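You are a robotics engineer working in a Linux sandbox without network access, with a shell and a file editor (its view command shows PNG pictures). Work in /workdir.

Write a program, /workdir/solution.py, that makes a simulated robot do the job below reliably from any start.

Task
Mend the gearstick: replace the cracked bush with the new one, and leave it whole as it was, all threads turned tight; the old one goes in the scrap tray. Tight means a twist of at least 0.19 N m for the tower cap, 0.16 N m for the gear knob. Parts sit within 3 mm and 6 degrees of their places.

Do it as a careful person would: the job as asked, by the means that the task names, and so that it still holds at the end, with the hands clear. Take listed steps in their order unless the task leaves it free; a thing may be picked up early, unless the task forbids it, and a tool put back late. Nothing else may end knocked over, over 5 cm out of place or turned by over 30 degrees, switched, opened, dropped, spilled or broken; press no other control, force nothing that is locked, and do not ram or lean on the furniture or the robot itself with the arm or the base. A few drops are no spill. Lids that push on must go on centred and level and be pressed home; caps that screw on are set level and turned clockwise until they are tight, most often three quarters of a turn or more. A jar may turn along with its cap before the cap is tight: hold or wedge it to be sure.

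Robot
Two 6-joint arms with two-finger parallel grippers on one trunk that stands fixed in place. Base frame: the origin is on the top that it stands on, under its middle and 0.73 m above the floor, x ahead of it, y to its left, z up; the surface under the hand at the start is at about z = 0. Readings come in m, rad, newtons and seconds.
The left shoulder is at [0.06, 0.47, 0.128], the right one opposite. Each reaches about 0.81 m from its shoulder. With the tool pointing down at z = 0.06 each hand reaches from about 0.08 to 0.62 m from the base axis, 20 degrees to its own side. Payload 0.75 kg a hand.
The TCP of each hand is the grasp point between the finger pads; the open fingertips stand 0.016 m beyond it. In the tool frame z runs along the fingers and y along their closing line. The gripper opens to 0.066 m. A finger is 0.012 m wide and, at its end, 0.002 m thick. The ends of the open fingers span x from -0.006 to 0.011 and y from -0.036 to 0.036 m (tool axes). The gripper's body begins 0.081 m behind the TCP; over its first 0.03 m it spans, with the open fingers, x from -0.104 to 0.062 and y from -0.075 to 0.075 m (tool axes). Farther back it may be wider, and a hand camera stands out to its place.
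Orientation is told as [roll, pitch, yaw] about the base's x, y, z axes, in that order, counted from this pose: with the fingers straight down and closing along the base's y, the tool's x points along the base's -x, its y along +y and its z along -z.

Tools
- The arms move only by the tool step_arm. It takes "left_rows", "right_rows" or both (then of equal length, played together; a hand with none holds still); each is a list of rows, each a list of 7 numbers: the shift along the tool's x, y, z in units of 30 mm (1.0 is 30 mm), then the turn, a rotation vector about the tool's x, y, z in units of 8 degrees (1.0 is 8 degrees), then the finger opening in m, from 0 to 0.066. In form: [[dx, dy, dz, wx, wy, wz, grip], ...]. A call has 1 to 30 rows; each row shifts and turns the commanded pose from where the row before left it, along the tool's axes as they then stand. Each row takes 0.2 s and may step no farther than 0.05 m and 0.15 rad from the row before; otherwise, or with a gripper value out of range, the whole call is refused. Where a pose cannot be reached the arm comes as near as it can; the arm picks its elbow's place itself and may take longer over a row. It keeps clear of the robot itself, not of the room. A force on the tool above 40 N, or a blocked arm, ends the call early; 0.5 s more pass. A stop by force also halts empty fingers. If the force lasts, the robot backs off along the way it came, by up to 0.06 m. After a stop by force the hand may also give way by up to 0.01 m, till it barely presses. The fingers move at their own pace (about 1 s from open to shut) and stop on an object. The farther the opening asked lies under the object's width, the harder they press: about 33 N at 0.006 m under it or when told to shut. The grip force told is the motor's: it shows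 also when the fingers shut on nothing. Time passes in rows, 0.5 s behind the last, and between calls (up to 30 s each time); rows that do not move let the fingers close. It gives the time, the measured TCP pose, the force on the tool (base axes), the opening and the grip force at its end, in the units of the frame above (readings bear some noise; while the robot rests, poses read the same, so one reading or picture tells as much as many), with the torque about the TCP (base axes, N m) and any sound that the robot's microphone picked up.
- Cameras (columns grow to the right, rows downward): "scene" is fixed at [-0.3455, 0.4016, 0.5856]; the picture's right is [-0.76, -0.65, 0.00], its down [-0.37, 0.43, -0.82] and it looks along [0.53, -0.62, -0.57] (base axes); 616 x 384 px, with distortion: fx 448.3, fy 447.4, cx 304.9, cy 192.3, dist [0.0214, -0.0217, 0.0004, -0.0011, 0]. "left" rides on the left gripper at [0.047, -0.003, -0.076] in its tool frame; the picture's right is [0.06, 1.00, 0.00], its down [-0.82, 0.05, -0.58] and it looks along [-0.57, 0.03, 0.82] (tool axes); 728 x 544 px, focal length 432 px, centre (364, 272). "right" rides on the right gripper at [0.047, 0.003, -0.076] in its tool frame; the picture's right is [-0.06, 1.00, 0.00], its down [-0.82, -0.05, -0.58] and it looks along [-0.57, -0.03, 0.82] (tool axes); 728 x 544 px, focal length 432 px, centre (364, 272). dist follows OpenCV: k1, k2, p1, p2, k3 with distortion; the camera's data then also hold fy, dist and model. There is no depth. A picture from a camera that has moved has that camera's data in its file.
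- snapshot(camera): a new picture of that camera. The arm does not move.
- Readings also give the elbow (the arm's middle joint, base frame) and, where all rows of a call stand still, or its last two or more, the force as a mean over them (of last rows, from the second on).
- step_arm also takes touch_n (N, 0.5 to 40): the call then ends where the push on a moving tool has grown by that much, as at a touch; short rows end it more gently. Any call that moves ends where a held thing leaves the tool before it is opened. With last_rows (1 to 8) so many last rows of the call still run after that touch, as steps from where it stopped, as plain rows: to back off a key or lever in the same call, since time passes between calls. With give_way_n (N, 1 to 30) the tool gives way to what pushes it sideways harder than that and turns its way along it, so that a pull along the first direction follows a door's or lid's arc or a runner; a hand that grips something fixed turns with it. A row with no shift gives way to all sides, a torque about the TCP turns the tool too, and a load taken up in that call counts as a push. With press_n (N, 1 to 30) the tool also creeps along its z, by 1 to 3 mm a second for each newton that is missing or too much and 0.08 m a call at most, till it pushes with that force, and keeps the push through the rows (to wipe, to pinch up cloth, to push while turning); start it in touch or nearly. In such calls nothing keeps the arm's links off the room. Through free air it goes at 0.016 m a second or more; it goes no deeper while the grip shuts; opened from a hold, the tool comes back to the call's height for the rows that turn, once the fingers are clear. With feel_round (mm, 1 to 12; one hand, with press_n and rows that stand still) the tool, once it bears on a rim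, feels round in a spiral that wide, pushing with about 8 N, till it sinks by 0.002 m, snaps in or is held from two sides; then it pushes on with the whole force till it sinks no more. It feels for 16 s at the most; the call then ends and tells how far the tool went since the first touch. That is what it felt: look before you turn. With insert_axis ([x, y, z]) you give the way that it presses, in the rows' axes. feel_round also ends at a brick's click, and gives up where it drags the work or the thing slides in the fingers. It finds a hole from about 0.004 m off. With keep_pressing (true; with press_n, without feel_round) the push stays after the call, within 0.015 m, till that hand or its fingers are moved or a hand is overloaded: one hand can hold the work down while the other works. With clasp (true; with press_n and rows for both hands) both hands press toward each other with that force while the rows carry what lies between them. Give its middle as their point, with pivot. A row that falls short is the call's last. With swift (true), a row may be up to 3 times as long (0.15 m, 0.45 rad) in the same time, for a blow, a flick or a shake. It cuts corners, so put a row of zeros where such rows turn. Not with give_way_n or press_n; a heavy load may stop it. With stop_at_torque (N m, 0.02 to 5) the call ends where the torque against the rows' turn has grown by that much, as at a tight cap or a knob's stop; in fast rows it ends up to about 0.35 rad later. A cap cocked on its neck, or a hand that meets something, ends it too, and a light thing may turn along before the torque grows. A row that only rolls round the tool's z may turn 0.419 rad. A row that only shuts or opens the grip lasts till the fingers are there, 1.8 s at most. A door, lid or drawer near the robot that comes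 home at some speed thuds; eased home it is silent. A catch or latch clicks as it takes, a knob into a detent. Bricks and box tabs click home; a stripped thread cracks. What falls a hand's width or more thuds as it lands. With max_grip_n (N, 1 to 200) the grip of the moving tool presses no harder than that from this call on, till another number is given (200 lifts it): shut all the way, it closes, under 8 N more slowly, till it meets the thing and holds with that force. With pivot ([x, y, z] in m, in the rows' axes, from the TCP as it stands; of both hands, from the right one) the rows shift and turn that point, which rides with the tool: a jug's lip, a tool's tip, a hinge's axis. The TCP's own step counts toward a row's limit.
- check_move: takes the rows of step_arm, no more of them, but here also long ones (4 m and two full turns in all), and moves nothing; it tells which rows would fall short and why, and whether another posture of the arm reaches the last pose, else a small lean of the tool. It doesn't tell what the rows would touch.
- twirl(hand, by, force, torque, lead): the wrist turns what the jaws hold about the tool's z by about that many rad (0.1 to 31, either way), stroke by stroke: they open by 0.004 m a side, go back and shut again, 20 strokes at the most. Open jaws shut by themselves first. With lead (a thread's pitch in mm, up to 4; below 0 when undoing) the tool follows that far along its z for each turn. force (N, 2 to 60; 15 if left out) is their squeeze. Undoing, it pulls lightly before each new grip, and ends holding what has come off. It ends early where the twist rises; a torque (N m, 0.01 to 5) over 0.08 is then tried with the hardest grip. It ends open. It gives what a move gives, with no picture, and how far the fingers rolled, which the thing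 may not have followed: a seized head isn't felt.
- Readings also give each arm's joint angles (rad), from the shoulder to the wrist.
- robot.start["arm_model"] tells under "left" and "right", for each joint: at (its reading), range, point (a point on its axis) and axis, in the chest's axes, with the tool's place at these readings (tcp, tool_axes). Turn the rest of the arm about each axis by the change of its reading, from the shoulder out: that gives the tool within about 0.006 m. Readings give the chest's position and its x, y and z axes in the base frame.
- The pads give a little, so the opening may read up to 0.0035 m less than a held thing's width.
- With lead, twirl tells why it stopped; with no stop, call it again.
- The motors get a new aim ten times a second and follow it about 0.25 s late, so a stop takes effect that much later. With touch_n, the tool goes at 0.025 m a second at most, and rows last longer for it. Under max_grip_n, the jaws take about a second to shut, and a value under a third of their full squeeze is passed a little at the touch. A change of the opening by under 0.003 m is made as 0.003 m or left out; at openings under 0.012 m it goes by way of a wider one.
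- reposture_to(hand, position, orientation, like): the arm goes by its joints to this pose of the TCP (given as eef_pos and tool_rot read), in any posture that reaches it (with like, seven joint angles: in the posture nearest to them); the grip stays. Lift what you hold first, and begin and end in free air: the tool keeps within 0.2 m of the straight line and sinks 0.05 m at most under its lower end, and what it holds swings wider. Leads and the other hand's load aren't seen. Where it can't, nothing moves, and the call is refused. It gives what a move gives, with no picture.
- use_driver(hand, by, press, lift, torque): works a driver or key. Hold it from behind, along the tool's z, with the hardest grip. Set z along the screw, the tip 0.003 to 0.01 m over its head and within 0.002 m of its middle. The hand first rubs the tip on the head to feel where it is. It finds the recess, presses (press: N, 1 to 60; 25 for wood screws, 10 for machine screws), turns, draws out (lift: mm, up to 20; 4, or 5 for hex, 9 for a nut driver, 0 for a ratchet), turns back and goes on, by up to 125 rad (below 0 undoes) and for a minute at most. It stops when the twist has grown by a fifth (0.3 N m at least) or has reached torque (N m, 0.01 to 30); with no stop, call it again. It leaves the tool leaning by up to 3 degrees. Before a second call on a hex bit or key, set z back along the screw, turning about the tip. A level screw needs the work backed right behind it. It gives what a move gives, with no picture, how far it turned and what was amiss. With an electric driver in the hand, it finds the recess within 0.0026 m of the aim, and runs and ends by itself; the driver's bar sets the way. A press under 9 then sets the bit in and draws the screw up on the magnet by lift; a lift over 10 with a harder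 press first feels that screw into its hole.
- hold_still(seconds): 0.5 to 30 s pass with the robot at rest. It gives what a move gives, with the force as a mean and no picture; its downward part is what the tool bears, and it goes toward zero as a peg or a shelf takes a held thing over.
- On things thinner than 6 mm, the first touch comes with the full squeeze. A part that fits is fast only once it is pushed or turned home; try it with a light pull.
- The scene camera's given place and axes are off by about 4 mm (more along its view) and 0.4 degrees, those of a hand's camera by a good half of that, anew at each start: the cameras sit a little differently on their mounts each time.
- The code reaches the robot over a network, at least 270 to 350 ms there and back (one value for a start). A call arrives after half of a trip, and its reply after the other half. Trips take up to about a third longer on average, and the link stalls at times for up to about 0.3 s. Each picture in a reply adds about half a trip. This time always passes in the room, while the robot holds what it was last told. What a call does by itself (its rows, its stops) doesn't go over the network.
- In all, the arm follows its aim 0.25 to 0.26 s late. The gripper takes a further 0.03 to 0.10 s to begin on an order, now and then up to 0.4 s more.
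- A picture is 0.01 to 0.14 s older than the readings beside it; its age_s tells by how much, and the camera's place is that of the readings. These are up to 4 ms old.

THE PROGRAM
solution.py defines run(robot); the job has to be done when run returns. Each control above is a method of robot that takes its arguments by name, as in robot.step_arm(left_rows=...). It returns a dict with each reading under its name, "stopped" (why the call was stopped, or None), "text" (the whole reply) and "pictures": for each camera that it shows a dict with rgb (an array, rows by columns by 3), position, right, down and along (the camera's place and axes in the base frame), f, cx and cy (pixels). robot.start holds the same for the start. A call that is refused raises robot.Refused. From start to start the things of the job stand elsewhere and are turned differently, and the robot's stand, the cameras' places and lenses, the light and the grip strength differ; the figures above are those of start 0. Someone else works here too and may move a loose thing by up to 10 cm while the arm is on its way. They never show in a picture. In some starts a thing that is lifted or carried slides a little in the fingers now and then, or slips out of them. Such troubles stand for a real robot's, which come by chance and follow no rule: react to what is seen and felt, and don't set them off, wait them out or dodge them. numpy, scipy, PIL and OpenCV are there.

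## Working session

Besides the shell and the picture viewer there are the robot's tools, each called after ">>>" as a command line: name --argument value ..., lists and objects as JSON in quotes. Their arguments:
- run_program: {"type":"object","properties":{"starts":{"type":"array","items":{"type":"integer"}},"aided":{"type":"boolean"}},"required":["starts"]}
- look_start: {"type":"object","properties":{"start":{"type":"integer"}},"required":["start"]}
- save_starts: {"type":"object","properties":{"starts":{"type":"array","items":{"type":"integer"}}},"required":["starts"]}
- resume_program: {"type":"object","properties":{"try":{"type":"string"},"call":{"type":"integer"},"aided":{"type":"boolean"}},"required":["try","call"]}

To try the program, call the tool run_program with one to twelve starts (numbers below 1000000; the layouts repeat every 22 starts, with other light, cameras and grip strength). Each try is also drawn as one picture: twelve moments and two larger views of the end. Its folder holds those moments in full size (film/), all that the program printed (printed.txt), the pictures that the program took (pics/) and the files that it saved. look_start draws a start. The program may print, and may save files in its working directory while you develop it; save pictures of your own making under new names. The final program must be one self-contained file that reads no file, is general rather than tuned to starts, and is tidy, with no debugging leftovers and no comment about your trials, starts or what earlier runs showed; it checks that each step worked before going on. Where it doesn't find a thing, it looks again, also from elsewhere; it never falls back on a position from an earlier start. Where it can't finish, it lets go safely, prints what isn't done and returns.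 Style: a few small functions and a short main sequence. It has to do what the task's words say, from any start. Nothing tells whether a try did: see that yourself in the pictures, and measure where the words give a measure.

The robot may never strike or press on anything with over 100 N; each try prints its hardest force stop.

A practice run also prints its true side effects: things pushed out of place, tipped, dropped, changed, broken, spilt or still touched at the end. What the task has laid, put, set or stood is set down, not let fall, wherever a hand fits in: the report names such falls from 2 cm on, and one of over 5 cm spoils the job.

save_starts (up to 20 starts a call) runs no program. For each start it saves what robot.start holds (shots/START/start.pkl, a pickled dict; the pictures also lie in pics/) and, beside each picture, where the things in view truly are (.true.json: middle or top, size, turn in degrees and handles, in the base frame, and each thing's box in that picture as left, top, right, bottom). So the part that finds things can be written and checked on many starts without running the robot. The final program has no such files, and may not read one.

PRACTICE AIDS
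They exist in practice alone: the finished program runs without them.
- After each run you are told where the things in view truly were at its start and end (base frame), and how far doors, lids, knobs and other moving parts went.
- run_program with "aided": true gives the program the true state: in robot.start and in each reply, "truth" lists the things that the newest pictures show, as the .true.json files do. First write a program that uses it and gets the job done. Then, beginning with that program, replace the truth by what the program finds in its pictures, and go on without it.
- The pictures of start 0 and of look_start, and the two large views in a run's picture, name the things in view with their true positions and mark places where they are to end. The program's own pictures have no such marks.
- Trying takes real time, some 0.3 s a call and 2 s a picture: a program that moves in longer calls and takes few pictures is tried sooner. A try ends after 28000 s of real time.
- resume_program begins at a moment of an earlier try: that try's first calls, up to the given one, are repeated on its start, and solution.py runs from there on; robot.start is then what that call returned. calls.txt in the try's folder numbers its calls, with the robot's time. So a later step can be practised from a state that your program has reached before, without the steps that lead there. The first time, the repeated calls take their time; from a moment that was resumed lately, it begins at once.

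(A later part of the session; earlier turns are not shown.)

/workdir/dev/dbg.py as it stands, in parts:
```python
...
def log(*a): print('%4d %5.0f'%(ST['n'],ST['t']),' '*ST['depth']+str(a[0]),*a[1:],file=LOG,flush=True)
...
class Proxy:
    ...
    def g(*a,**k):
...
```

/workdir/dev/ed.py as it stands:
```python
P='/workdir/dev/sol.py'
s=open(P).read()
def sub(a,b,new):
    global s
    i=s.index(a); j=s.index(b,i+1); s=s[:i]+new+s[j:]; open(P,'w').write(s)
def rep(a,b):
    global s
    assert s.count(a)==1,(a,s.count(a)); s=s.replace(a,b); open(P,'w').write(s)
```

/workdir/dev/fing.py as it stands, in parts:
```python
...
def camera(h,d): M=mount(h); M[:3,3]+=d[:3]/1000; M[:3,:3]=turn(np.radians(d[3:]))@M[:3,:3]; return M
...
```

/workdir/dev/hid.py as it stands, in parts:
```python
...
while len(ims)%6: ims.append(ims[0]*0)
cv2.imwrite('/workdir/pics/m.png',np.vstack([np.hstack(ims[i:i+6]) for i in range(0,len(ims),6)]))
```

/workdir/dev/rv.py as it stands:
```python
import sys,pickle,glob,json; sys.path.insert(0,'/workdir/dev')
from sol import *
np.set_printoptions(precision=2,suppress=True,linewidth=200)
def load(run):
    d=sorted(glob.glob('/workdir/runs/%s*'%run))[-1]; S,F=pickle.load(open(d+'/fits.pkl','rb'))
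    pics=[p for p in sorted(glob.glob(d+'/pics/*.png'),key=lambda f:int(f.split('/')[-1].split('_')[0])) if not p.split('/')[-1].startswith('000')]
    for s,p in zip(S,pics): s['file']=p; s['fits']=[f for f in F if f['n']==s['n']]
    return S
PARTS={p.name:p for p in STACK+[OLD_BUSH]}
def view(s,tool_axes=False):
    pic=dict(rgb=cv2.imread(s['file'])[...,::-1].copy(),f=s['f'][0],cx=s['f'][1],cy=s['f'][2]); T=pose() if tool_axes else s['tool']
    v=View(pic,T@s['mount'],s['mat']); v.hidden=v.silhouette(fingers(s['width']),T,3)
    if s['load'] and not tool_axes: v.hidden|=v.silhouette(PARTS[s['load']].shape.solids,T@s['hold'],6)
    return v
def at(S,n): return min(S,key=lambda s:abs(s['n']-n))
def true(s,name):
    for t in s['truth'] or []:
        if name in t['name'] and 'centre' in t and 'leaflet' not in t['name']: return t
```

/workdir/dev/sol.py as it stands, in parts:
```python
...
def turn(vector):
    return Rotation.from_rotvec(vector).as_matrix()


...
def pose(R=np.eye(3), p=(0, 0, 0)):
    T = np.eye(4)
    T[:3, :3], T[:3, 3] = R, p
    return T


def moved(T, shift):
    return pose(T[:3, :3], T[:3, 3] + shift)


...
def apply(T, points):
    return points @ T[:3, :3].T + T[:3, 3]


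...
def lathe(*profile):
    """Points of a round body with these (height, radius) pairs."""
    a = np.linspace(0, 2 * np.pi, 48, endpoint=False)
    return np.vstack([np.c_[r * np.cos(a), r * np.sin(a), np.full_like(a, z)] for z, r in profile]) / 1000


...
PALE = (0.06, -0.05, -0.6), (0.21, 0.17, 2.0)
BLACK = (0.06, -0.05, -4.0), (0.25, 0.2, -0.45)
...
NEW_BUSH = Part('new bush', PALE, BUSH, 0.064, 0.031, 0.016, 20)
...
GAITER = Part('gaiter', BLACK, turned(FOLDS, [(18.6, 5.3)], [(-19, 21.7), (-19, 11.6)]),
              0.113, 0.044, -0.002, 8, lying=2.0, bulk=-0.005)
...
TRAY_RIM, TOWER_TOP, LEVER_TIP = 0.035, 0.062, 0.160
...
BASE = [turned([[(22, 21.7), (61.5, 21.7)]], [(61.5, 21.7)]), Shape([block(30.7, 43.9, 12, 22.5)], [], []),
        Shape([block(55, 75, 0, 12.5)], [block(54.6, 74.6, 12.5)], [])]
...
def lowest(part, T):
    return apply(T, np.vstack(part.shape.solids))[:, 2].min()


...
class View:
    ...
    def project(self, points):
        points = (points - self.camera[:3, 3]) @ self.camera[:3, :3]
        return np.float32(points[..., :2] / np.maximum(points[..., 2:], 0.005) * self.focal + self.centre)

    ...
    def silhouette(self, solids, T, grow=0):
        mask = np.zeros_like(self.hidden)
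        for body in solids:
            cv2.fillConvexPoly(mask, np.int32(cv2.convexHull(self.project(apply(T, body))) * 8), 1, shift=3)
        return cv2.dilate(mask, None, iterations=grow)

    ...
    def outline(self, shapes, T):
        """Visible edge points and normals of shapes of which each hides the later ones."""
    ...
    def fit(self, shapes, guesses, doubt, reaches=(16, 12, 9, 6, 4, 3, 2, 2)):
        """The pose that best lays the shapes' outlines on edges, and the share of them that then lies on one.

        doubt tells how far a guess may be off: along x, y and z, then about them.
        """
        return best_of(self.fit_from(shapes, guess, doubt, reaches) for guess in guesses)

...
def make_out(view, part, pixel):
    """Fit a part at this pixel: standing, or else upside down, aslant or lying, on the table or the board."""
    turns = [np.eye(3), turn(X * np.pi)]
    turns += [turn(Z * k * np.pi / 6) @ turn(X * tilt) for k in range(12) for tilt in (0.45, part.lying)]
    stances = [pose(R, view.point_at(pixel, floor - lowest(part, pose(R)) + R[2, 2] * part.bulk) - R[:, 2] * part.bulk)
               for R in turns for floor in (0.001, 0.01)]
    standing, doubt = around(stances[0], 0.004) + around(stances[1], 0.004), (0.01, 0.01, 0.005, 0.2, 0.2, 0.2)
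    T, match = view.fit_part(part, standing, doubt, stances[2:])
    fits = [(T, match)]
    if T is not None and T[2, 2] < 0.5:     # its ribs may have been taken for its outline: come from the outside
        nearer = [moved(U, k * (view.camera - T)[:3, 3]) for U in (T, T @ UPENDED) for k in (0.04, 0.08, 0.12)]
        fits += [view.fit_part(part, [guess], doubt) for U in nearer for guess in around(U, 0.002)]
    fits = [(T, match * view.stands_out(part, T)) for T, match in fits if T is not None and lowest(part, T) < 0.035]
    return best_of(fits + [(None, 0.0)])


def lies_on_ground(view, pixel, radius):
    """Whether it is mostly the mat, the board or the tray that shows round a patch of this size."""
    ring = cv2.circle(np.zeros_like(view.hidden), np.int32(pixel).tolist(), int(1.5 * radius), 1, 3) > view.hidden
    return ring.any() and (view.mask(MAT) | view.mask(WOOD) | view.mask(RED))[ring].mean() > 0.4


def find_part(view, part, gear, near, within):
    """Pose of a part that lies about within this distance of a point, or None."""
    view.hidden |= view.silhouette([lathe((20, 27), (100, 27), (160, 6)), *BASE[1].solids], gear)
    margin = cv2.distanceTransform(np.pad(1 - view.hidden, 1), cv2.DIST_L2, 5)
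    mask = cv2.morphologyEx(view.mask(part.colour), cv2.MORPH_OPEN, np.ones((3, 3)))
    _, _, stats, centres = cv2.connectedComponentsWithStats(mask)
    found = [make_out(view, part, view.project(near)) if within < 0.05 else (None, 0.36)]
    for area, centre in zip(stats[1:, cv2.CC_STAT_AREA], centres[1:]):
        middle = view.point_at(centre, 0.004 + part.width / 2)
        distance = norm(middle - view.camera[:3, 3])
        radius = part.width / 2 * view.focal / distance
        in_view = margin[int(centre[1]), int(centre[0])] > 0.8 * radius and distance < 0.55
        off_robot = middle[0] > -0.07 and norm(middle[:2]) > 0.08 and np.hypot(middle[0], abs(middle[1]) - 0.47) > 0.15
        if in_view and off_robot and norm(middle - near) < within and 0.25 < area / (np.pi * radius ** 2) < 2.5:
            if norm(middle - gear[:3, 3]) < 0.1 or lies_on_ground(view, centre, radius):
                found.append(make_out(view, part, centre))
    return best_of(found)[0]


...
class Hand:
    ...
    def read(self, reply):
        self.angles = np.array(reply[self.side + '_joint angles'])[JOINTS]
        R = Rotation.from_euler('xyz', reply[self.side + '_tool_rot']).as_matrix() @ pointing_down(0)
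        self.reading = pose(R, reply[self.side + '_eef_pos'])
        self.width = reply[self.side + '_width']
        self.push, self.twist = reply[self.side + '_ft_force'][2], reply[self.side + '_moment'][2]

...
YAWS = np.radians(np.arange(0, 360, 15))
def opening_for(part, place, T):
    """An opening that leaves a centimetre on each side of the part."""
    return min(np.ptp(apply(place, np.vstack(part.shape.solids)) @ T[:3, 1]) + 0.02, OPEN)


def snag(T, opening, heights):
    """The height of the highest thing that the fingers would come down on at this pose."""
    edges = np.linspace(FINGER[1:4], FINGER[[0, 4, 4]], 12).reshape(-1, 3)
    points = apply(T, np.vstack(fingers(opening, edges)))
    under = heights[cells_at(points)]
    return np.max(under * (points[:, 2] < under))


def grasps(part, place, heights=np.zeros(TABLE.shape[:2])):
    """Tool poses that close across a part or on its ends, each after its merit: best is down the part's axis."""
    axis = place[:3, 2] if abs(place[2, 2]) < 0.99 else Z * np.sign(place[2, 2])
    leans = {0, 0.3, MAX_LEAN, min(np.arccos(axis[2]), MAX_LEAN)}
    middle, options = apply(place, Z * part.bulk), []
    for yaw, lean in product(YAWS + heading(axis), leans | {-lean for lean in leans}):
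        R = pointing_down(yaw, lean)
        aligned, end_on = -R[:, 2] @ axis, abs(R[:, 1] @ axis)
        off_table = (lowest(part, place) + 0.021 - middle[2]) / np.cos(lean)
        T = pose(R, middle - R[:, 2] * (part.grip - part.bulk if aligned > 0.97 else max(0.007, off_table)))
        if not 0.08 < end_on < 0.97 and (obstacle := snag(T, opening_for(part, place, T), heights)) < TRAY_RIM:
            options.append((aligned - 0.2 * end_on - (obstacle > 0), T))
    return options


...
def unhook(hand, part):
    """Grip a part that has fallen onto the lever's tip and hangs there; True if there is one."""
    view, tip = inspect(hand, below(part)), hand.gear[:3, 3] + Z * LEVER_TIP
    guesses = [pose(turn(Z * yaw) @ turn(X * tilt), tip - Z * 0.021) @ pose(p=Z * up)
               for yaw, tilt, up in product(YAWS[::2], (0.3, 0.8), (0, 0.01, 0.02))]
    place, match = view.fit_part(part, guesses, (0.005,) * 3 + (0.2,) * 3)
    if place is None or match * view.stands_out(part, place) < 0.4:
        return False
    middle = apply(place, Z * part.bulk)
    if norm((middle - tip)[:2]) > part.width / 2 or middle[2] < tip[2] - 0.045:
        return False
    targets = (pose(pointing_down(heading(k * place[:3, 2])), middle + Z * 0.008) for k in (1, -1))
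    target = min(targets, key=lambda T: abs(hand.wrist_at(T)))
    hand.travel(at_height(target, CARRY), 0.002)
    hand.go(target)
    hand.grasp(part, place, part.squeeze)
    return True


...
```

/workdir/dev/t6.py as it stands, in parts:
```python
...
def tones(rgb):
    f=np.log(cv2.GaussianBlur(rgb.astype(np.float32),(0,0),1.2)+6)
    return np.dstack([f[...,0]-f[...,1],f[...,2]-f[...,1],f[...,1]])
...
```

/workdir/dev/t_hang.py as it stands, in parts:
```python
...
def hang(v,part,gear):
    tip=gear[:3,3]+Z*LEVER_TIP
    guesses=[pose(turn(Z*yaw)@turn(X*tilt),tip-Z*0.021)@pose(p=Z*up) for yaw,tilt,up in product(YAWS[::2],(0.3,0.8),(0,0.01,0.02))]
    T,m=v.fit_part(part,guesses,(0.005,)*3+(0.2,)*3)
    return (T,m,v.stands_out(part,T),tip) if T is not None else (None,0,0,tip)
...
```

```bash
cd /workdir; cat > dev/mm.py <<'E'
from rv import *
ims=[]
for a in sys.argv[2:]:
    r,n=a.split(':'); S=load(r); s=at(S,int(n)); im=cv2.imread(s['file'])[::-1,::-1].copy(); k=float(sys.argv[1])
    im=cv2.resize(im,None,fx=k,fy=k,interpolation=cv2.INTER_AREA); cv2.putText(im,'%s %d %s'%(r[-4:],s['n'],s['side']),(3,14),0,.45,(0,255,255)); ims.append(im)
c=3
while len(ims)%c: ims.append(ims[0]*0)
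cv2.imwrite('/workdir/pics/m.png',np.vstack([np.hstack(ims[i:i+c]) for i in range(0,len(ims),c)]))
E
cd dev; grep -n -A3 "TIPDROP spring" ../runs/074_start3103/log.txt | head -2 | cut -c1-60; PYTHONPATH=.:$PYTHONPATH python mm.py 0.55 074_start3100:602 074_start3101:850 074_start3102:601 074_start3103:1629 074_start3104:725 074_start3103:600
```

```text
169: 511   768  TIPDROP spring 4.0
170- 512   769  !! None ['heard: thud']
```

View /workdir/pics/m.png

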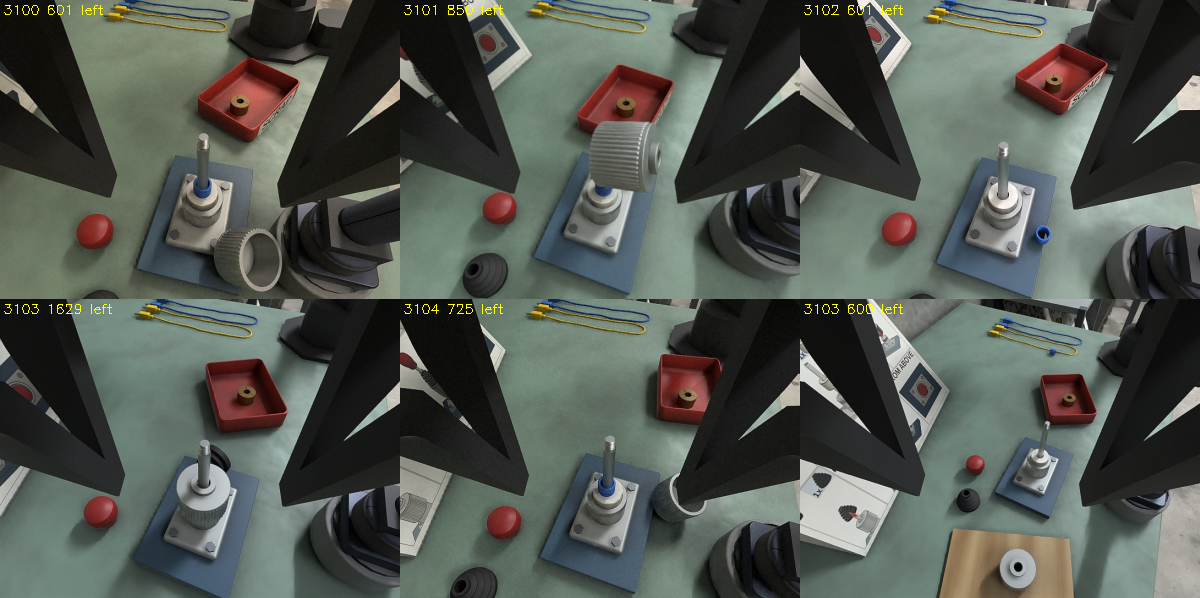

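```bash
cd /workdir/dev; cat > t_g.py <<'E'
from rv import *
S=load('074_start3103'); ims=[]; P=np.array([0.192,-0.018,0.038])
for s in S:
    if 1630<s['n']<1668 and s['side']=='right':
        v=view(s); gear=s['gear']; px=v.project(P+(gear[:3,3]-(0.179,0.037,0)))
        if not (0<px[0]<728 and 0<px[1]<544): continue
        r=find_part(v,GAITER,gear,X*0.15,0.42)
        mask=cv2.morphologyEx(v.mask(BLACK),cv2.MORPH_OPEN,np.ones((3,3)))
        n,lab,st,ce=cv2.connectedComponentsWithStats(mask); k=1+np.argmin(norm(ce[1:]-px,axis=1))
        rad=GAITER.width/2*v.focal/norm(P-v.camera[:3,3])
        T,m=make_out(v,GAITER,ce[k])
        print(s['n'],px,'area %.2f'%(st[k,4]/np.pi/rad**2),ce[k]-px,None if T is None else (T[:3,3]*1e3,T[:3,2]),round(m,2),np.median(v.tones[int(px[1])-4:int(px[1])+4,int(px[0])-4:int(px[0])+4].reshape(-1,3),0))
        im=cv2.imread(s['file']); o=im.copy(); o[mask>0]=(0,255,255); o[v.hidden>0]//=2
        x,y=np.int32(px); pad=lambda a:cv2.copyMakeBorder(a,70,70,70,70,0)[y:y+140,x:x+140][::-1,::-1]
        ims.append(np.vstack([pad(im),pad(o)]))
cv2.imwrite('/workdir/pics/m.png',cv2.resize(np.hstack(ims),None,fx=1.5,fy=1.5))
E
PYTHONPATH=.:$PYTHONPATH python t_g.py
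```

```text
1650 [430.84 250.53] area 0.59 [  1.52 -16.73] (array([196.04, -25.73,  31.39]), array([ 0.19, -0.2 ,  0.96])) 0.51 [ 0.14  0.1  -1.04]
1658 [267.51 237.67] area 0.72 [  3.81 -16.29] (array([187.29, -31.53,  41.01]), array([0.03, 0.45, 0.89])) 0.78 [ 0.13  0.11 -0.89]
```

View /workdir/pics/m.png

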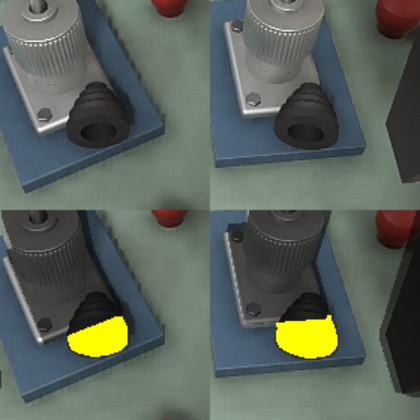

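```bash
cd /workdir/dev; cp sol.py sol_v074.py; PYTHONPATH=.:$PYTHONPATH python - <<'E'
from ed import *
rep("""    view.hidden |= view.silhouette([lathe((20, 27), (100, 27), (160, 6)), *BASE[1].solids], gear)
""","""    flange = BASE[1].solids if part.colour is PALE else []
    view.hidden |= view.silhouette([lathe((20, 27), (100, 27), (160, 6)), *flange], gear)
""")
rep("product(YAWS[::2], (0.3, 0.8), (0, 0.01, 0.02))]","product(YAWS[::2], (0.3, 0.8, 1.3), (0, 0.01, 0.02))]")
rep("""        if not 0.08 < end_on < 0.97 and (obstacle := snag(T, opening_for(part, place, T), heights)) < TRAY_RIM:
            options.append((aligned - 0.2 * end_on - (obstacle > 0), T))
""","""        if not 0.4 < end_on < 0.97 and (obstacle := snag(T, opening_for(part, place, T), heights)) < TRAY_RIM:
            skewed = 0.08 < end_on <= 0.4
            options.append((aligned - 0.2 * end_on - (obstacle > 0) - 2 * skewed, T))
""")
E
cat > t_g2.py <<'E'
from rv import *
S=load('074_start3103')
for s in S:
    if 1630<s['n']<1668:
        r=find_part(view(s),GAITER,s['gear'],X*0.15,0.42); print(s['n'],s['side'][0],None if r is None else (r[:3,3]*1e3,r[:3,2]),end='; ')
E
PYTHONPATH=.:$PYTHONPATH python t_g2.py; sed -i 's/(0.3,0.8),/(0.3,0.8,1.3),/' t_hang.py; echo; OMP_NUM_THREADS=1 PYTHONPATH=.:$PYTHONPATH python t_hang.py 042_start24 067 065 074_start3101 074_start3105 071 | awk '!/3101 tower cap/ || !c++'
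```

```text
1631 l None; 1634 l None; 1637 l None; 1639 l None; 1642 l None; 1644 l None; 1646 l None; 1650 r (array([188.47, -20.62,  27.33]), array([0.21, 0.28, 0.94])); 1653 r None; 1656 r None; 1658 r (array([190.07, -26.55,  32.99]), array([-0.06,  0.19,  0.98])); 1661 r None; 1663 r None; 1665 r None; 
042_start24 tower cap 253 0.82 0.89 [ -0.   6. -23.] 45 2.0
067_start2018 gear knob 720 0.17 0.65 [ -2.  -1. -13.] 50 1.2
067_start2019 gear knob 678 0.18 0.7 [  0. -12.  -6.] 55 1.2
065_start2009 cracked bush 52 0.4 0.69 [-7. 19. -5.] 44 1.1
074_start3101 new bush 381 0.89 0.99 [ -6.   1. -10.] 56 1.1
074_start3101 tower cap 849 0.74 0.88 [-22.  -2. -18.] 71 1.7
074_start3105 new bush 401 0.81 0.83 [ -2.   4. -12.] 59 1.2
074_start3105 tower cap 563 0.78 0.85 [ -3.  -6. -23.] 46 1.7
074_start3105 gaiter 794 0.92 0.97 [10.  7. -4.] 55 1.7
071_start3018 gaiter 38 0.89 0.97 [13. -2. -4.] 56 1.6
104 views 1.2 s
```

>>> save_starts --starts '[3101,3103,3104]'

```text
shots/3101: start.pkl, pics/000_scene.true.json, pics/000_right.true.json, pics/000_left.true.json
shots/3103: start.pkl, pics/000_scene.true.json, pics/000_right.true.json, pics/000_left.true.json
shots/3104: start.pkl, pics/000_scene.true.json, pics/000_right.true.json, pics/000_left.true.json
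```

```bash
cd /workdir; dev/mkres 3103 10 "[NEW_BUSH,SPRING,CAP]" 11; sed -n 1624,1630p runs/074_start3103/calls.txt | tr '\n' ';'; sed -n 845,851p runs/074_start3101/calls.txt | tr '\n' ';'; sed -n 719,726p runs/074_start3104/calls.txt | tr '\n' ';'
```

```text
1624 2745.3 s step_arm;1625 2746.8 s step_arm;1626 2747.9 s step_arm;1627 2749.6 s step_arm;1628 2749.8 s snapshot;1629 2750.7 s snapshot;1630 2754.6 s step_arm;845 1375.5 s step_arm;846 1376.8 s step_arm;847 1380.2 s step_arm;848 1383.4 s step_arm;849 1383.8 s snapshot;850 1384.7 s snapshot;851 1388.5 s step_arm;719 1075.9 s step_arm;720 1077.9 s step_arm;721 1079.1 s step_arm;722 1082.5 s step_arm;723 1085.7 s step_arm;724 1085.9 s snapshot;725 1086.8 s snapshot;726 1090.0 s step_arm;
```

>>> resume_program --try "074_start3103" --call 1627

```text
start 3103: the program ran to its end; ended at 3610 s after 445 calls; force stops 0; side effects: none; picture: runs/076_start3103/film.png
truly, at the start (base frame, m): gearstick middle [0.18, 0.035, 0.031], turned -90.0 degrees; gear lever rod middle [0.18, 0.035, 0.093], turned -90.0 degrees; new bush middle [0.17, 0.272, 0.019], turned 97.0 degrees; lever gaiter middle [0.18, 0.035, 0.113], turned -90.0 degrees; tower cap middle [0.18, 0.035, 0.077], turned -90.0 degrees; gear knob middle [0.18, 0.035, 0.169], turned -90.0 degrees; scrap tray top [0.192, -0.195, 0.004], turned 119.0 degrees; gearstick leaflet middle [0.519, 0.127, 0.133], turned -75.0 degrees; scrap tray middle [0.192, -0.195, 0.018], turned -61.0 degrees; yellow test lead middle [0.353, -0.43, 0.003]; spare parts board middle [0.138, 0.259, 0.005], turned -69.0 degrees; yellow plug middle [0.509, -0.41, 0.007], turned 90.0 degrees; yellow plug middle [0.509, -0.45, 0.007], turned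 90.0 degrees; blue test lead middle [0.353, -0.49, 0.003]; blue plug middle [0.509, -0.47, 0.007], turned 90.0 degrees; blue plug middle [0.509, -0.51, 0.007], turned 90.0 degrees
truly, at the end (base frame, m): gearstick middle [0.179, 0.037, 0.031], turned -90.0 degrees; gear lever rod middle [0.179, 0.037, 0.093], turned -89.0 degrees; lever gaiter middle [0.192, -0.018, 0.038], turned -19.0 degrees; tower cap middle [0.179, 0.037, 0.077], turned -60.0 degrees; gear knob middle [0.294, 0.08, 0.019], turned -119.0 degrees; cracked bush middle [0.184, -0.195, 0.014], turned -107.0 degrees; scrap tray top [0.192, -0.195, 0.004], turned 119.0 degrees; yellow test lead middle [0.353, -0.428, 0.003]; spare parts board middle [0.138, 0.259, 0.005], turned -69.0 degrees; scrap tray middle [0.192, -0.195, 0.018], turned -61.0 degrees; blue test lead middle [0.353, -0.49, 0.003]; red test lead middle [0.353, 0.5, 0.003]; yellow plug middle [0.509, -0.41, 0.007], turned 90.0 degrees; yellow plug middle [0.509, -0.45, 0.007], turned 90.0 degrees; gearstick leaflet middle [0.519, 0.127, 0.133], turned -75.0 degrees; blue plug middle [0.509, -0.47, 0.007], turned 90.0 degrees
Trouble (put on the gaiter): the gaiter is not as it was seen
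Trouble (put on the gaiter): the gaiter is not as it was seen
Trouble (put on the gaiter): the gaiter is not as it was seen
Trouble (put on the gaiter): the gaiter is not as it was seen
Trouble (put on the gaiter): the gaiter is not as it was seen
Trouble (put on the gaiter): the gaiter is not as it was seen
Trouble (put on the gaiter): the gaiter is not as it was seen
Trouble (put on the gaiter): the gaiter is not as it was seen
Trouble (put on the gaiter): the gaiter is not as it was seen
Trouble (put on the gaiter): the gaiter is not as it was seen
Trouble (put on the gaiter): the gaiter is not as it was seen
Trouble (put on the gaiter): the gaiter is not as it was seen
Not done: put on the gaiter
```

```bash
cd /workdir; dev/R 076_start3103 30 140 "free_spot|find_plate|calibrate|locate|height_on|unhook|None $|put_on|let_go" 130 | head -16; N=$(grep -B1 "MISHAP" runs/076_start3103/log.txt | grep find_part | awk '{print $1}' | head -3 | tr '\n' ' '); dev/V 076_start3103 $N
```

```text
60 find_part gaiter [188.9 -23.7 36.5] ax[12.5 18.6 67.3] 
60 pick_up gaiter right
62 choose wrist-149 lean17 short0
66 MISHAP the gaiter is not as it was seen
94 find_part gaiter [189.7 -18.8 29.2] ax[12.0 17.8 68.3] 
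94 pick_up gaiter right
96 choose wrist-149 lean37 short0
102 MISHAP the gaiter is not as it was seen
130 find_part gaiter [188.1 -23.2 35.2] ax[12.7 18.8 67.1] 
130 pick_up gaiter right
132 choose wrist-149 lean17 short0
136 MISHAP the gaiter is not as it was seen
```

View /workdir/pics/m.png

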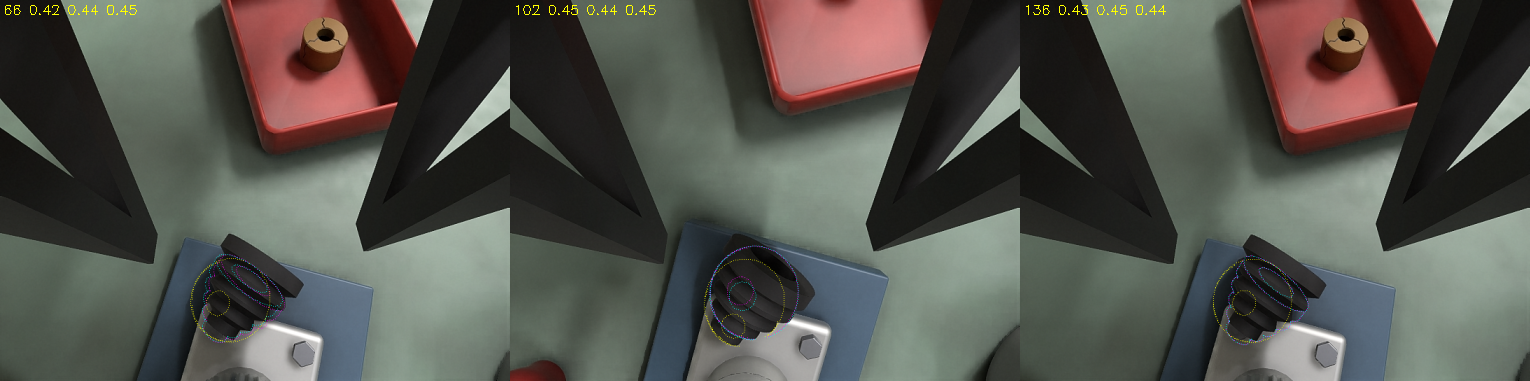

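```bash
cd /workdir/dev; cat > t_g3.py <<'E'
from rv import *
import sol,inspect as I,time
src=I.getsource(sol.make_out)
S=load('076_start3103'); P=np.array([0.189,-0.022,0.035])
for name,reps in dict(base=[],tilt=[("(0.45, part.lying)","(0.45, 1.3, part.lying)")],
    floor=[("(0.001, 0.01)]","(0.001, 0.014)]")],both=[("(0.45, part.lying)","(0.45, 1.3, part.lying)"),("(0.001, 0.01)]","(0.001, 0.014)]")]).items():
    t=src
    for a,b in reps: assert a in t; t=t.replace(a,b)
    exec(t,sol.__dict__); t0=time.time(); print(name,end=': ')
    for n,w in ((60,.42),(66,.14),(102,.14),(136,.14)):
        s=at(S,n); r=sol.find_part(view(s),GAITER,s['gear'],P,w); print(None if r is None else '%s %s'%(np.round(r[:3,3]*1e3),r[:3,2]),end='; ')
    print('%.0fs'%(time.time()-t0))
E
PYTHONPATH=.:$PYTHONPATH python t_g3.py; ls *.py | tr '\n' ' '
```

```text
base: [189. -24.  36.] [0.22 0.32 0.92]; None; None; None; 6s
tilt: [189. -24.  36.] [0.22 0.32 0.92]; None; None; None; 9s
floor: [190. -22.  34.] [0.13 0.09 0.99]; None; None; None; 6s
both: [190. -22.  34.] [0.13 0.09 0.99]; None; [202. -23.  49.] [0.43 0.81 0.4 ]; [193. -23.  40.] [ 0.38  0.93 -0.03]; 10s
arm.py ba.py base.py cast.py col.py cover.py dbg.py ed.py ex1.py ex2.py ex3.py ex4.py exh.py fing.py hid.py jm.py kin.py lay.py look1.py mm.py model8.py mont.py plate1.py plate2.py plate3.py plot.py rv.py sol.py sol_v032.py sol_v038.py sol_v043.py sol_v051.py sol_v052.py sol_v061.py sol_v066.py sol_v068.py sol_v074.py t1.py t10.py t11.py t12.py t13.py t2.py t3.py t4.py t5.py t6.py t7.py t8.py t9.py t_g.py t_g2.py t_g3.py t_hang.py tipdrop.py vis.py 
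```

```bash
cd /workdir/dev; PYTHONPATH=.:$PYTHONPATH python - <<'E'
from ed import *
rep("for tilt in (0.45, part.lying)]","for tilt in (0.45, 1.25, part.lying)]")
rep("for R in turns for floor in (0.001, 0.01)]","for R in turns for floor in (0.001, 0.01, 0.019)]")
rep('''"""Fit a part at this pixel: standing, or else upside down, aslant or lying, on the table or the board."""''','''"""Fit a part at this pixel: standing, or else upside down, aslant or lying, on the table, board or plate."""''')
E
cat > t_reg.py <<'E'
from rv import *
import re,sol,sol_v074 as old
from multiprocessing import Pool
def one(d):
    run=d.split('/')[-1]; S=load(run); out=[]
    for l in open(d+'/log.txt'):
        m=re.match(r'\s*(\d+)\s+\d+\s+find_part (.*?) \[(.*?)\] ax\[(.*?)\]',l)
        if not m: continue
        s=at(S,int(m[1])); part=PARTS[m[2]]; p=np.array(m[3].split(),float)/1e3; ax=np.sin(np.radians(np.array(m[4].split(),float)))
        T=sol.find_part(view(s),part,s['gear'],apply(pose(p=p),ax*part.bulk),0.06)
        ok=T is not None and norm(T[:3,3]-p)<0.008 and T[:3,2]@ax>0.97
        out.append(None if ok else (run[-10:],s['n'],part.name,p*1e3,ax,None if T is None else (T[:3,3]*1e3,T[:3,2])))
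    return out
if __name__=='__main__':
    ds=[d for r in sys.argv[1:] for d in sorted(glob.glob('/workdir/runs/%s*'%r))]; n=0
    with Pool(2) as p:
        for out in p.imap(one,ds):
            n+=len(out)
            for o in out:
                if o: print(*o,flush=True)
    print(n,'views')
E
PYTHONPATH=.:$PYTHONPATH python - <<'E'
from rv import *
S=load('076_start3103'); P=np.array([0.189,-0.022,0.035])
for n,w in ((60,.42),(66,.14),(102,.14),(136,.14)):
    s=at(S,n); r=find_part(view(s),GAITER,s['gear'],P,w); print(None if r is None else '%s %s'%(np.round(r[:3,3]*1e3),r[:3,2]),end='; ')
print()
E
time OMP_NUM_THREADS=1 PYTHONPATH=.:$PYTHONPATH timeout 560 python t_reg.py 067 065 073
```

```text
[188. -31.  48.] [0.25 0.39 0.89]; None; [202. -23.  49.] [0.43 0.81 0.4 ]; None; 
218 views
real	3m42.516s
user	7m1.901s
sys	0m0.823s
```

```bash
cd /workdir; dev/mkres 3103 10 "[NEW_BUSH,SPRING,CAP]" 11
```

```text
(no output)
```

>>> resume_program --try "074_start3103" --call 1627

```text
start 3103: the program ran to its end; ended at 3660 s after 443 calls; force stops 0; side effects: none; picture: runs/077_start3103/film.png
truly, at the start (base frame, m): gearstick middle [0.18, 0.035, 0.031], turned -90.0 degrees; gear lever rod middle [0.18, 0.035, 0.093], turned -90.0 degrees; new bush middle [0.17, 0.272, 0.019], turned 97.0 degrees; lever gaiter middle [0.18, 0.035, 0.113], turned -90.0 degrees; tower cap middle [0.18, 0.035, 0.077], turned -90.0 degrees; gear knob middle [0.18, 0.035, 0.169], turned -90.0 degrees; scrap tray top [0.192, -0.195, 0.004], turned 119.0 degrees; gearstick leaflet middle [0.519, 0.127, 0.133], turned -75.0 degrees; scrap tray middle [0.192, -0.195, 0.018], turned -61.0 degrees; yellow test lead middle [0.353, -0.43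, 0.003]; spare parts board middle [0.138, 0.259, 0.005], turned -69.0 degrees; yellow plug middle [0.509, -0.41, 0.007], turned 90.0 degrees; yellow plug middle [0.509, -0.45, 0.007], turned 90.0 degrees; blue test lead middle [0.353, -0.49, 0.003]; blue plug middle [0.509, -0.47, 0.007], turned 90.0 degrees; blue plug middle [0.509, -0.51, 0.007], turned 90.0 degrees
truly, at the end (base frame, m): gearstick middle [0.179, 0.037, 0.031], turned -90.0 degrees; gear lever rod middle [0.179, 0.037, 0.093], turned -89.0 degrees; lever gaiter middle [0.192, -0.018, 0.038], turned -19.0 degrees; tower cap middle [0.179, 0.037, 0.077], turned -60.0 degrees; gear knob middle [0.294, 0.08, 0.019], turned -119.0 degrees; cracked bush middle [0.184, -0.195, 0.014], turned -107.0 degrees; scrap tray top [0.192, -0.195, 0.004], turned 119.0 degrees; yellow test lead middle [0.353, -0.428, 0.003]; spare parts board middle [0.138, 0.259, 0.005], turned -69.0 degrees; scrap tray middle [0.192, -0.195, 0.018], turned -61.0 degrees; blue test lead middle [0.353, -0.49, 0.003]; red test lead middle [0.353, 0.5, 0.003]; yellow plug middle [0.509, -0.41, 0.007], turned 90.0 degrees; yellow plug middle [0.509, -0.45, 0.007], turned 90.0 degrees; green test lead middle [0.353, 0.56, 0.003]; gearstick leaflet middle [0.519, 0.127, 0.133], turned -75.0 degrees
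Trouble (put on the gaiter): the gaiter is not as it was seen
Trouble (put on the gaiter): the gaiter is not as it was seen
Trouble (put on the gaiter): the gaiter is not as it was seen
Trouble (put on the gaiter): the gaiter is not as it was seen
Trouble (put on the gaiter): the gaiter is not as it was seen
Trouble (put on the gaiter): the gaiter is not as it was seen
Trouble (put on the gaiter): the gaiter is not as it was seen
Trouble (put on the gaiter): the gaiter is not as it was seen
Trouble (put on the gaiter): the gaiter is not as it was seen
Trouble (put on the gaiter): the gaiter is not as it was seen
Trouble (put on the gaiter): the gaiter is not as it was seen
Trouble (put on the gaiter): the gaiter is not as it was seen
Not done: put on the gaiter
```

```bash
cd /workdir/dev; cat > t_g4.py <<'E'
from rv import *
import re
S=load('077_start3103'); L=open('/workdir/runs/077_start3103/log.txt').read().split('\n')
ns=[int(L[i+k].split()[0]) for i,l in enumerate(L) if 'pick_up' in l for k in range(1,5) if 'find_part' in L[i+k]][:5]
ims=[]
for n in ns:
    s=at(S,n); v=view(s); g=s['gear']; P=np.array([0.192,-0.018,0.038])+g[:3,3]-(0.179,0.037,0)
    r=find_part(v,GAITER,g,P,0.14)
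    G=[moved(pose(turn(Z*-0.39)@turn(X*-t),P),d) for t in (1.2,1.5,1.8) for d in np.array(list(product((-.004,0,.004),repeat=3)))]
    T,sc=v.fit([GAITER.shape],G,(0.01,0.01,0.005,0.2,0.2,0.2))
    mask=cv2.morphologyEx(v.mask(BLACK),cv2.MORPH_OPEN,np.ones((3,3))); px=v.project(apply(T,Z*GAITER.bulk))
    _,lab,st,ce=cv2.connectedComponentsWithStats(mask); k=1+np.argmin(norm(ce[1:]-px,axis=1))
    print(n,None if r is None else r[:3,2],'best',T[:3,3]*1e3,T[:3,2],'%.2f'%sc,'low %.0f'%(lowest(GAITER,T)*1e3),'blob off',ce[k]-px)
    im=cv2.imread(s['file']); o=im.copy(); o[mask>0]=(0,160,160)
    for u in v.project(v.outline([GAITER.shape],T)[0]): cv2.circle(im,np.int32(u).tolist(),0,(0,255,0))
    x,y=np.int32(px); pad=lambda a:cv2.copyMakeBorder(a,100,100,100,100,0)[y:y+200,x:x+200][::-1,::-1]
    ims.append(np.vstack([pad(im),pad(o)]))
cv2.imwrite('/workdir/pics/m.png',np.hstack(ims))
E
PYTHONPATH=.:$PYTHONPATH python t_g4.py
```

```text
66 None best [192.82 -22.59  39.43] [ 0.38  0.92 -0.02] 0.85 low 18 blob off [ 13.45 -23.35]
100 None best [192.41 -23.18  40.21] [ 0.38  0.92 -0.04] 0.91 low 19 blob off [ 13.9  -22.92]
134 None best [192.2  -23.    40.22] [ 0.38  0.92 -0.03] 0.91 low 19 blob off [ 13.63 -22.02]
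168 None best [191.29 -23.1   40.36] [ 0.38  0.92 -0.04] 0.90 low 19 blob off [ 12.98 -20.87]
202 None best [193.02 -22.3   39.92] [ 0.38  0.92 -0.02] 0.84 low 18 blob off [ 15.07 -25.66]
```

View /workdir/pics/m.png

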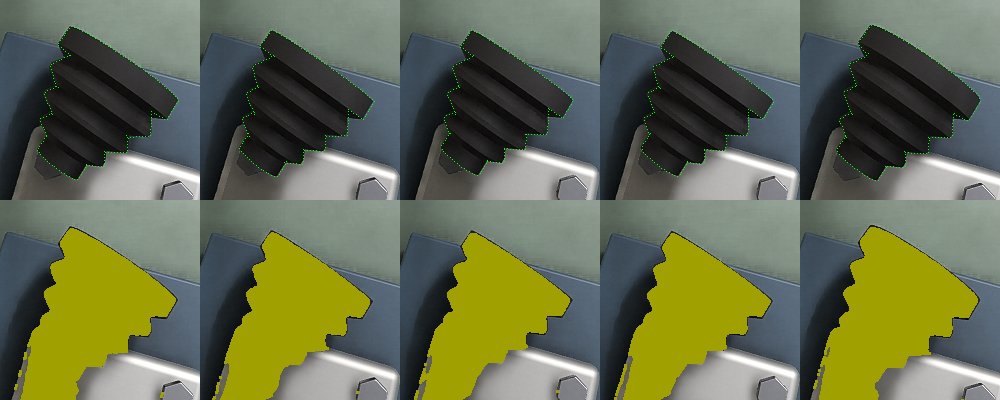

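```bash
cd /workdir/dev; PYTHONPATH=.:$PYTHONPATH python - <<'E'
from ed import *
rep("    _, _, stats, centres = cv2.connectedComponentsWithStats(mask)\n","    count, labels, stats, centres = cv2.connectedComponentsWithStats(mask)\n")
rep("    for area, centre in zip(stats[1:, cv2.CC_STAT_AREA], centres[1:]):\n","    for label, area, centre in zip(range(1, count), stats[1:, cv2.CC_STAT_AREA], centres[1:]):\n")
rep("                found.append(make_out(view, part, centre))\n","                found.append(make_out(view, part, core_of(labels == label, radius)))\n")
rep("def lies_on_ground(view, pixel, radius):",'''def core_of(patch, radius):
    """The pixel where a patch is densest, so that a shadow joined to it counts for little."""
    return np.array(cv2.minMaxLoc(cv2.GaussianBlur(np.float32(patch), (0, 0), 0.7 * radius))[3])


def lies_on_ground(view, pixel, radius):''')
E
PYTHONPATH=.:$PYTHONPATH python t_g4.py | cut -c1-60; time OMP_NUM_THREADS=1 PYTHONPATH=.:$PYTHONPATH timeout 520 python t_reg.py 067 065 073 076_start3103
```

```text
66 [ 0.38  0.92 -0.02] best [192.82 -22.59  39.43] [ 0.38  0
100 [ 0.38  0.92 -0.04] best [192.41 -23.18  40.21] [ 0.38  
134 [ 0.38  0.92 -0.03] best [192.2  -23.    40.22] [ 0.38  
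168 [ 0.38  0.92 -0.04] best [191.29 -23.1   40.36] [ 0.38  
202 [ 0.38  0.92 -0.02] best [193.02 -22.3   39.92] [ 0.38  
_start2013 397 spring [244.4 259.4  17.1] [-0.03 -0.04  1.  ] (array([246.1 , 261.24,   8.71]), array([-0.01, -0.02,  1.  ]))
_start2014 496 spring [286.6 178.9  16.6] [-0.08 -0.02  1.  ] (array([289.74, 176.98,   8.38]), array([-0.01, -0.02,  1.  ]))
_start2020 406 spring [221.8 239.7   8.4] [ 0.   -0.02  1.  ] (array([220.5 , 238.51,  16.23]), array([-0.01, -0.03,  1.  ]))
_start2022 352 new bush [118.7 229.   10.7] [-0.03  0.06  1.  ] None
_start2009 55 cracked bush [ 117.8 -228.8   14.8] [-0.34  0.94  0.01] (array([ 123.86, -228.31,   25.63]), array([ 0.31, -0.95, -0.04]))
_start3103 60 gaiter [188.9 -23.7  36.5] [0.22 0.32 0.92] (array([188.12, -30.66,  47.36]), array([0.24, 0.38, 0.89]))
_start3103 94 gaiter [189.7 -18.8  29.2] [0.21 0.31 0.93] (array([188.48, -29.66,  46.22]), array([0.25, 0.38, 0.89]))
_start3103 232 gaiter [188.6 -25.1  38.4] [0.23 0.38 0.9 ] (array([188.05, -29.95,  46.15]), array([0.24, 0.4 , 0.88]))
_start3103 266 gaiter [189.4 -24.2  36.8] [0.19 0.29 0.94] (array([188.08, -31.19,  47.99]), array([0.24, 0.41, 0.88]))
_start3103 300 gaiter [189.4 -24.4  36.1] [0.21 0.32 0.92] (array([190.23, -21.1 ,  31.47]), array([0.12, 0.1 , 0.99]))
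_start3103 334 gaiter [189.1 -22.5  34.7] [0.21 0.3  0.93] (array([188.73, -24.98,  37.47]), array([ 0.33,  0.94, -0.01]))
_start3103 368 gaiter [188.3 -24.   36.7] [0.22 0.31 0.93] (array([187.15, -30.82,  47.67]), array([0.24, 0.39, 0.89]))
_start3103 436 gaiter [189.9 -19.6  29.4] [0.1  0.05 0.99] (array([188.11, -30.47,  46.82]), array([0.24, 0.4 , 0.88]))
230 views
real	4m43.320s
user	9m3.215s
sys	0m1.492s
```

```bash
cd /workdir/dev; cat > t_g5.py <<'E'
from rv import *
import sol
S=load('067_start2022'); s=at(S,352); v=view(s); P=np.array([.1187,.229,.0107])
mo=sol.make_out
def m2(v,p,px):
    r=mo(v,p,px); print('px',px,'true',v.project(P),None if r[0] is None else (r[0][:3,3]*1e3,r[0][:3,2]),r[1]); return r
sol.make_out=m2
print(sol.find_part(v,NEW_BUSH,s['gear'],P,0.06) is None); px=v.project(P); m2(v,NEW_BUSH,px)
print([l for l in open('/workdir/runs/067_start2022/log.txt') if 'find_part' in l][:3])
im=cv2.imread(s['file']); o=im.copy(); o[v.mask(PALE)>0]=(0,200,200); o[v.hidden>0]//=2
x,y=np.int32(px); pad=lambda a:cv2.copyMakeBorder(a,60,60,60,60,0)[y:y+120,x:x+120][::-1,::-1]
cv2.imwrite('/workdir/pics/m.png',cv2.resize(np.hstack([pad(im),pad(o)]),None,fx=2.5,fy=2.5))
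E
PYTHONPATH=.:$PYTHONPATH python t_g5.py | cut -c1-330
```

```text
px [311   0] true [311.8   20.98] (array([114.24, 242.35,  18.07]), array([ 0.99, -0.13, -0.07])) 0.21392831297401296
True
px [311.8   20.98] true [311.8   20.98] (array([118.71, 229.04,  10.72]), array([-0.03,  0.06,  1.  ])) 0.7305788105245695
[' 352   556  find_part new bush [118.7 229.0 10.7] ax[-1.9 3.6 85.9]  \n', ' 357   564   find_part new bush [120.7 229.5 20.4] ax[-0.6 -0.8 89.0]  \n', ' 360   568   find_part new bush [120.7 229.2 19.9] ax[-0.4 -1.4 88.5]  \n']
```

View /workdir/pics/m.png

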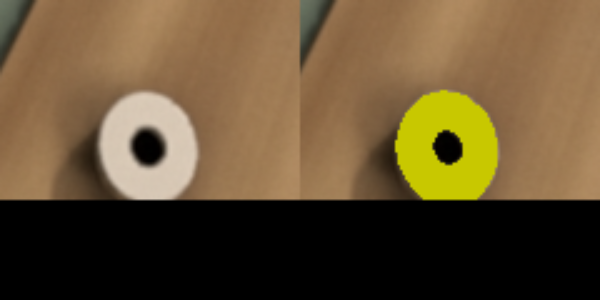

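```bash
cd /workdir/dev; PYTHONPATH=.:$PYTHONPATH python - <<'E'
from ed import *
rep("    return np.array(cv2.minMaxLoc(cv2.GaussianBlur(np.float32(patch), (0, 0), 0.7 * radius))[3])\n",
"    density = cv2.GaussianBlur(np.float32(patch), (0, 0), 0.7 * radius, borderType=cv2.BORDER_CONSTANT)\n    return np.array(cv2.minMaxLoc(density)[3])\n")
E
PYTHONPATH=.:$PYTHONPATH python t_g5.py | head -2 | cut -c1-150; cd ..; dev/mkres 3103 10 "[NEW_BUSH,SPRING,CAP]" 11
```

```text
px [312  20] true [311.8   20.98] (array([118.7 , 229.05,  10.76]), array([-0.03,  0.06,  1.  ])) 0.7306333076827518
False
```

>>> resume_program --try "074_start3103" --call 1627

```text
start 3103: the program ran to its end; ended at 3685 s after 523 calls; force stops 0; side effects: none; picture: runs/078_start3103/film.png
truly, at the start (base frame, m): gearstick middle [0.18, 0.035, 0.031], turned -90.0 degrees; gear lever rod middle [0.18, 0.035, 0.093], turned -90.0 degrees; new bush middle [0.17, 0.272, 0.019], turned 97.0 degrees; lever gaiter middle [0.18, 0.035, 0.113], turned -90.0 degrees; tower cap middle [0.18, 0.035, 0.077], turned -90.0 degrees; gear knob middle [0.18, 0.035, 0.169], turned -90.0 degrees; scrap tray top [0.192, -0.195, 0.004], turned 119.0 degrees; gearstick leaflet middle [0.519, 0.127, 0.133], turned -75.0 degrees; scrap tray middle [0.192, -0.195, 0.018], turned -61.0 degrees; yellow test lead middle [0.353, -0.43, 0.003]; spare parts board middle [0.138, 0.259, 0.005], turned -69.0 degrees; yellow plug middle [0.509, -0.41, 0.007], turned 90.0 degrees; yellow plug middle [0.509, -0.45, 0.007], turned 90.0 degrees; blue test lead middle [0.353, -0.49, 0.003]; blue plug middle [0.509, -0.47, 0.007], turned 90.0 degrees; blue plug middle [0.509, -0.51, 0.007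], turned 90.0 degrees
truly, at the end (base frame, m): gearstick middle [0.179, 0.037, 0.031], turned -90.0 degrees; gear lever rod middle [0.179, 0.037, 0.093], turned -89.0 degrees; lever gaiter middle [0.18, 0.037, 0.113], turned 38.0 degrees; tower cap middle [0.179, 0.037, 0.077], turned -60.0 degrees; gear knob middle [0.294, 0.08, 0.019], turned -119.0 degrees; cracked bush middle [0.184, -0.195, 0.014], turned -107.0 degrees; scrap tray top [0.192, -0.195, 0.004], turned 119.0 degrees; yellow test lead middle [0.353, -0.428, 0.003]; spare parts board middle [0.138, 0.259, 0.005], turned -69.0 degrees; scrap tray middle [0.192, -0.195, 0.018], turned -61.0 degrees; blue test lead middle [0.353, -0.49, 0.003]; red test lead middle [0.353, 0.5, 0.003]; yellow plug middle [0.509, -0.41, 0.007], turned 90.0 degrees; yellow plug middle [0.509, -0.45, 0.007], turned 90.0 degrees; gearstick leaflet middle [0.519, 0.127, 0.133], turned -75.0 degrees; blue plug middle [0.509, -0.47, 0.007], turned 90.0 degrees
Trouble (put on the gaiter): the gaiter is not as it was seen
Trouble (put on the gaiter): the right hand did not get where it was sent
Trouble (put on the gaiter): the gaiter is not as it was seen
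Trouble (put on the gaiter): the right hand did not get where it was sent
Trouble (put on the gaiter): the gaiter is not as it was seen
Trouble (put on the gaiter): the gaiter is not as it was seen
Trouble (put on the gaiter): the right hand did not get where it was sent
Trouble (put on the gaiter): the right hand did not get where it was sent
The gearstick is mended.
```

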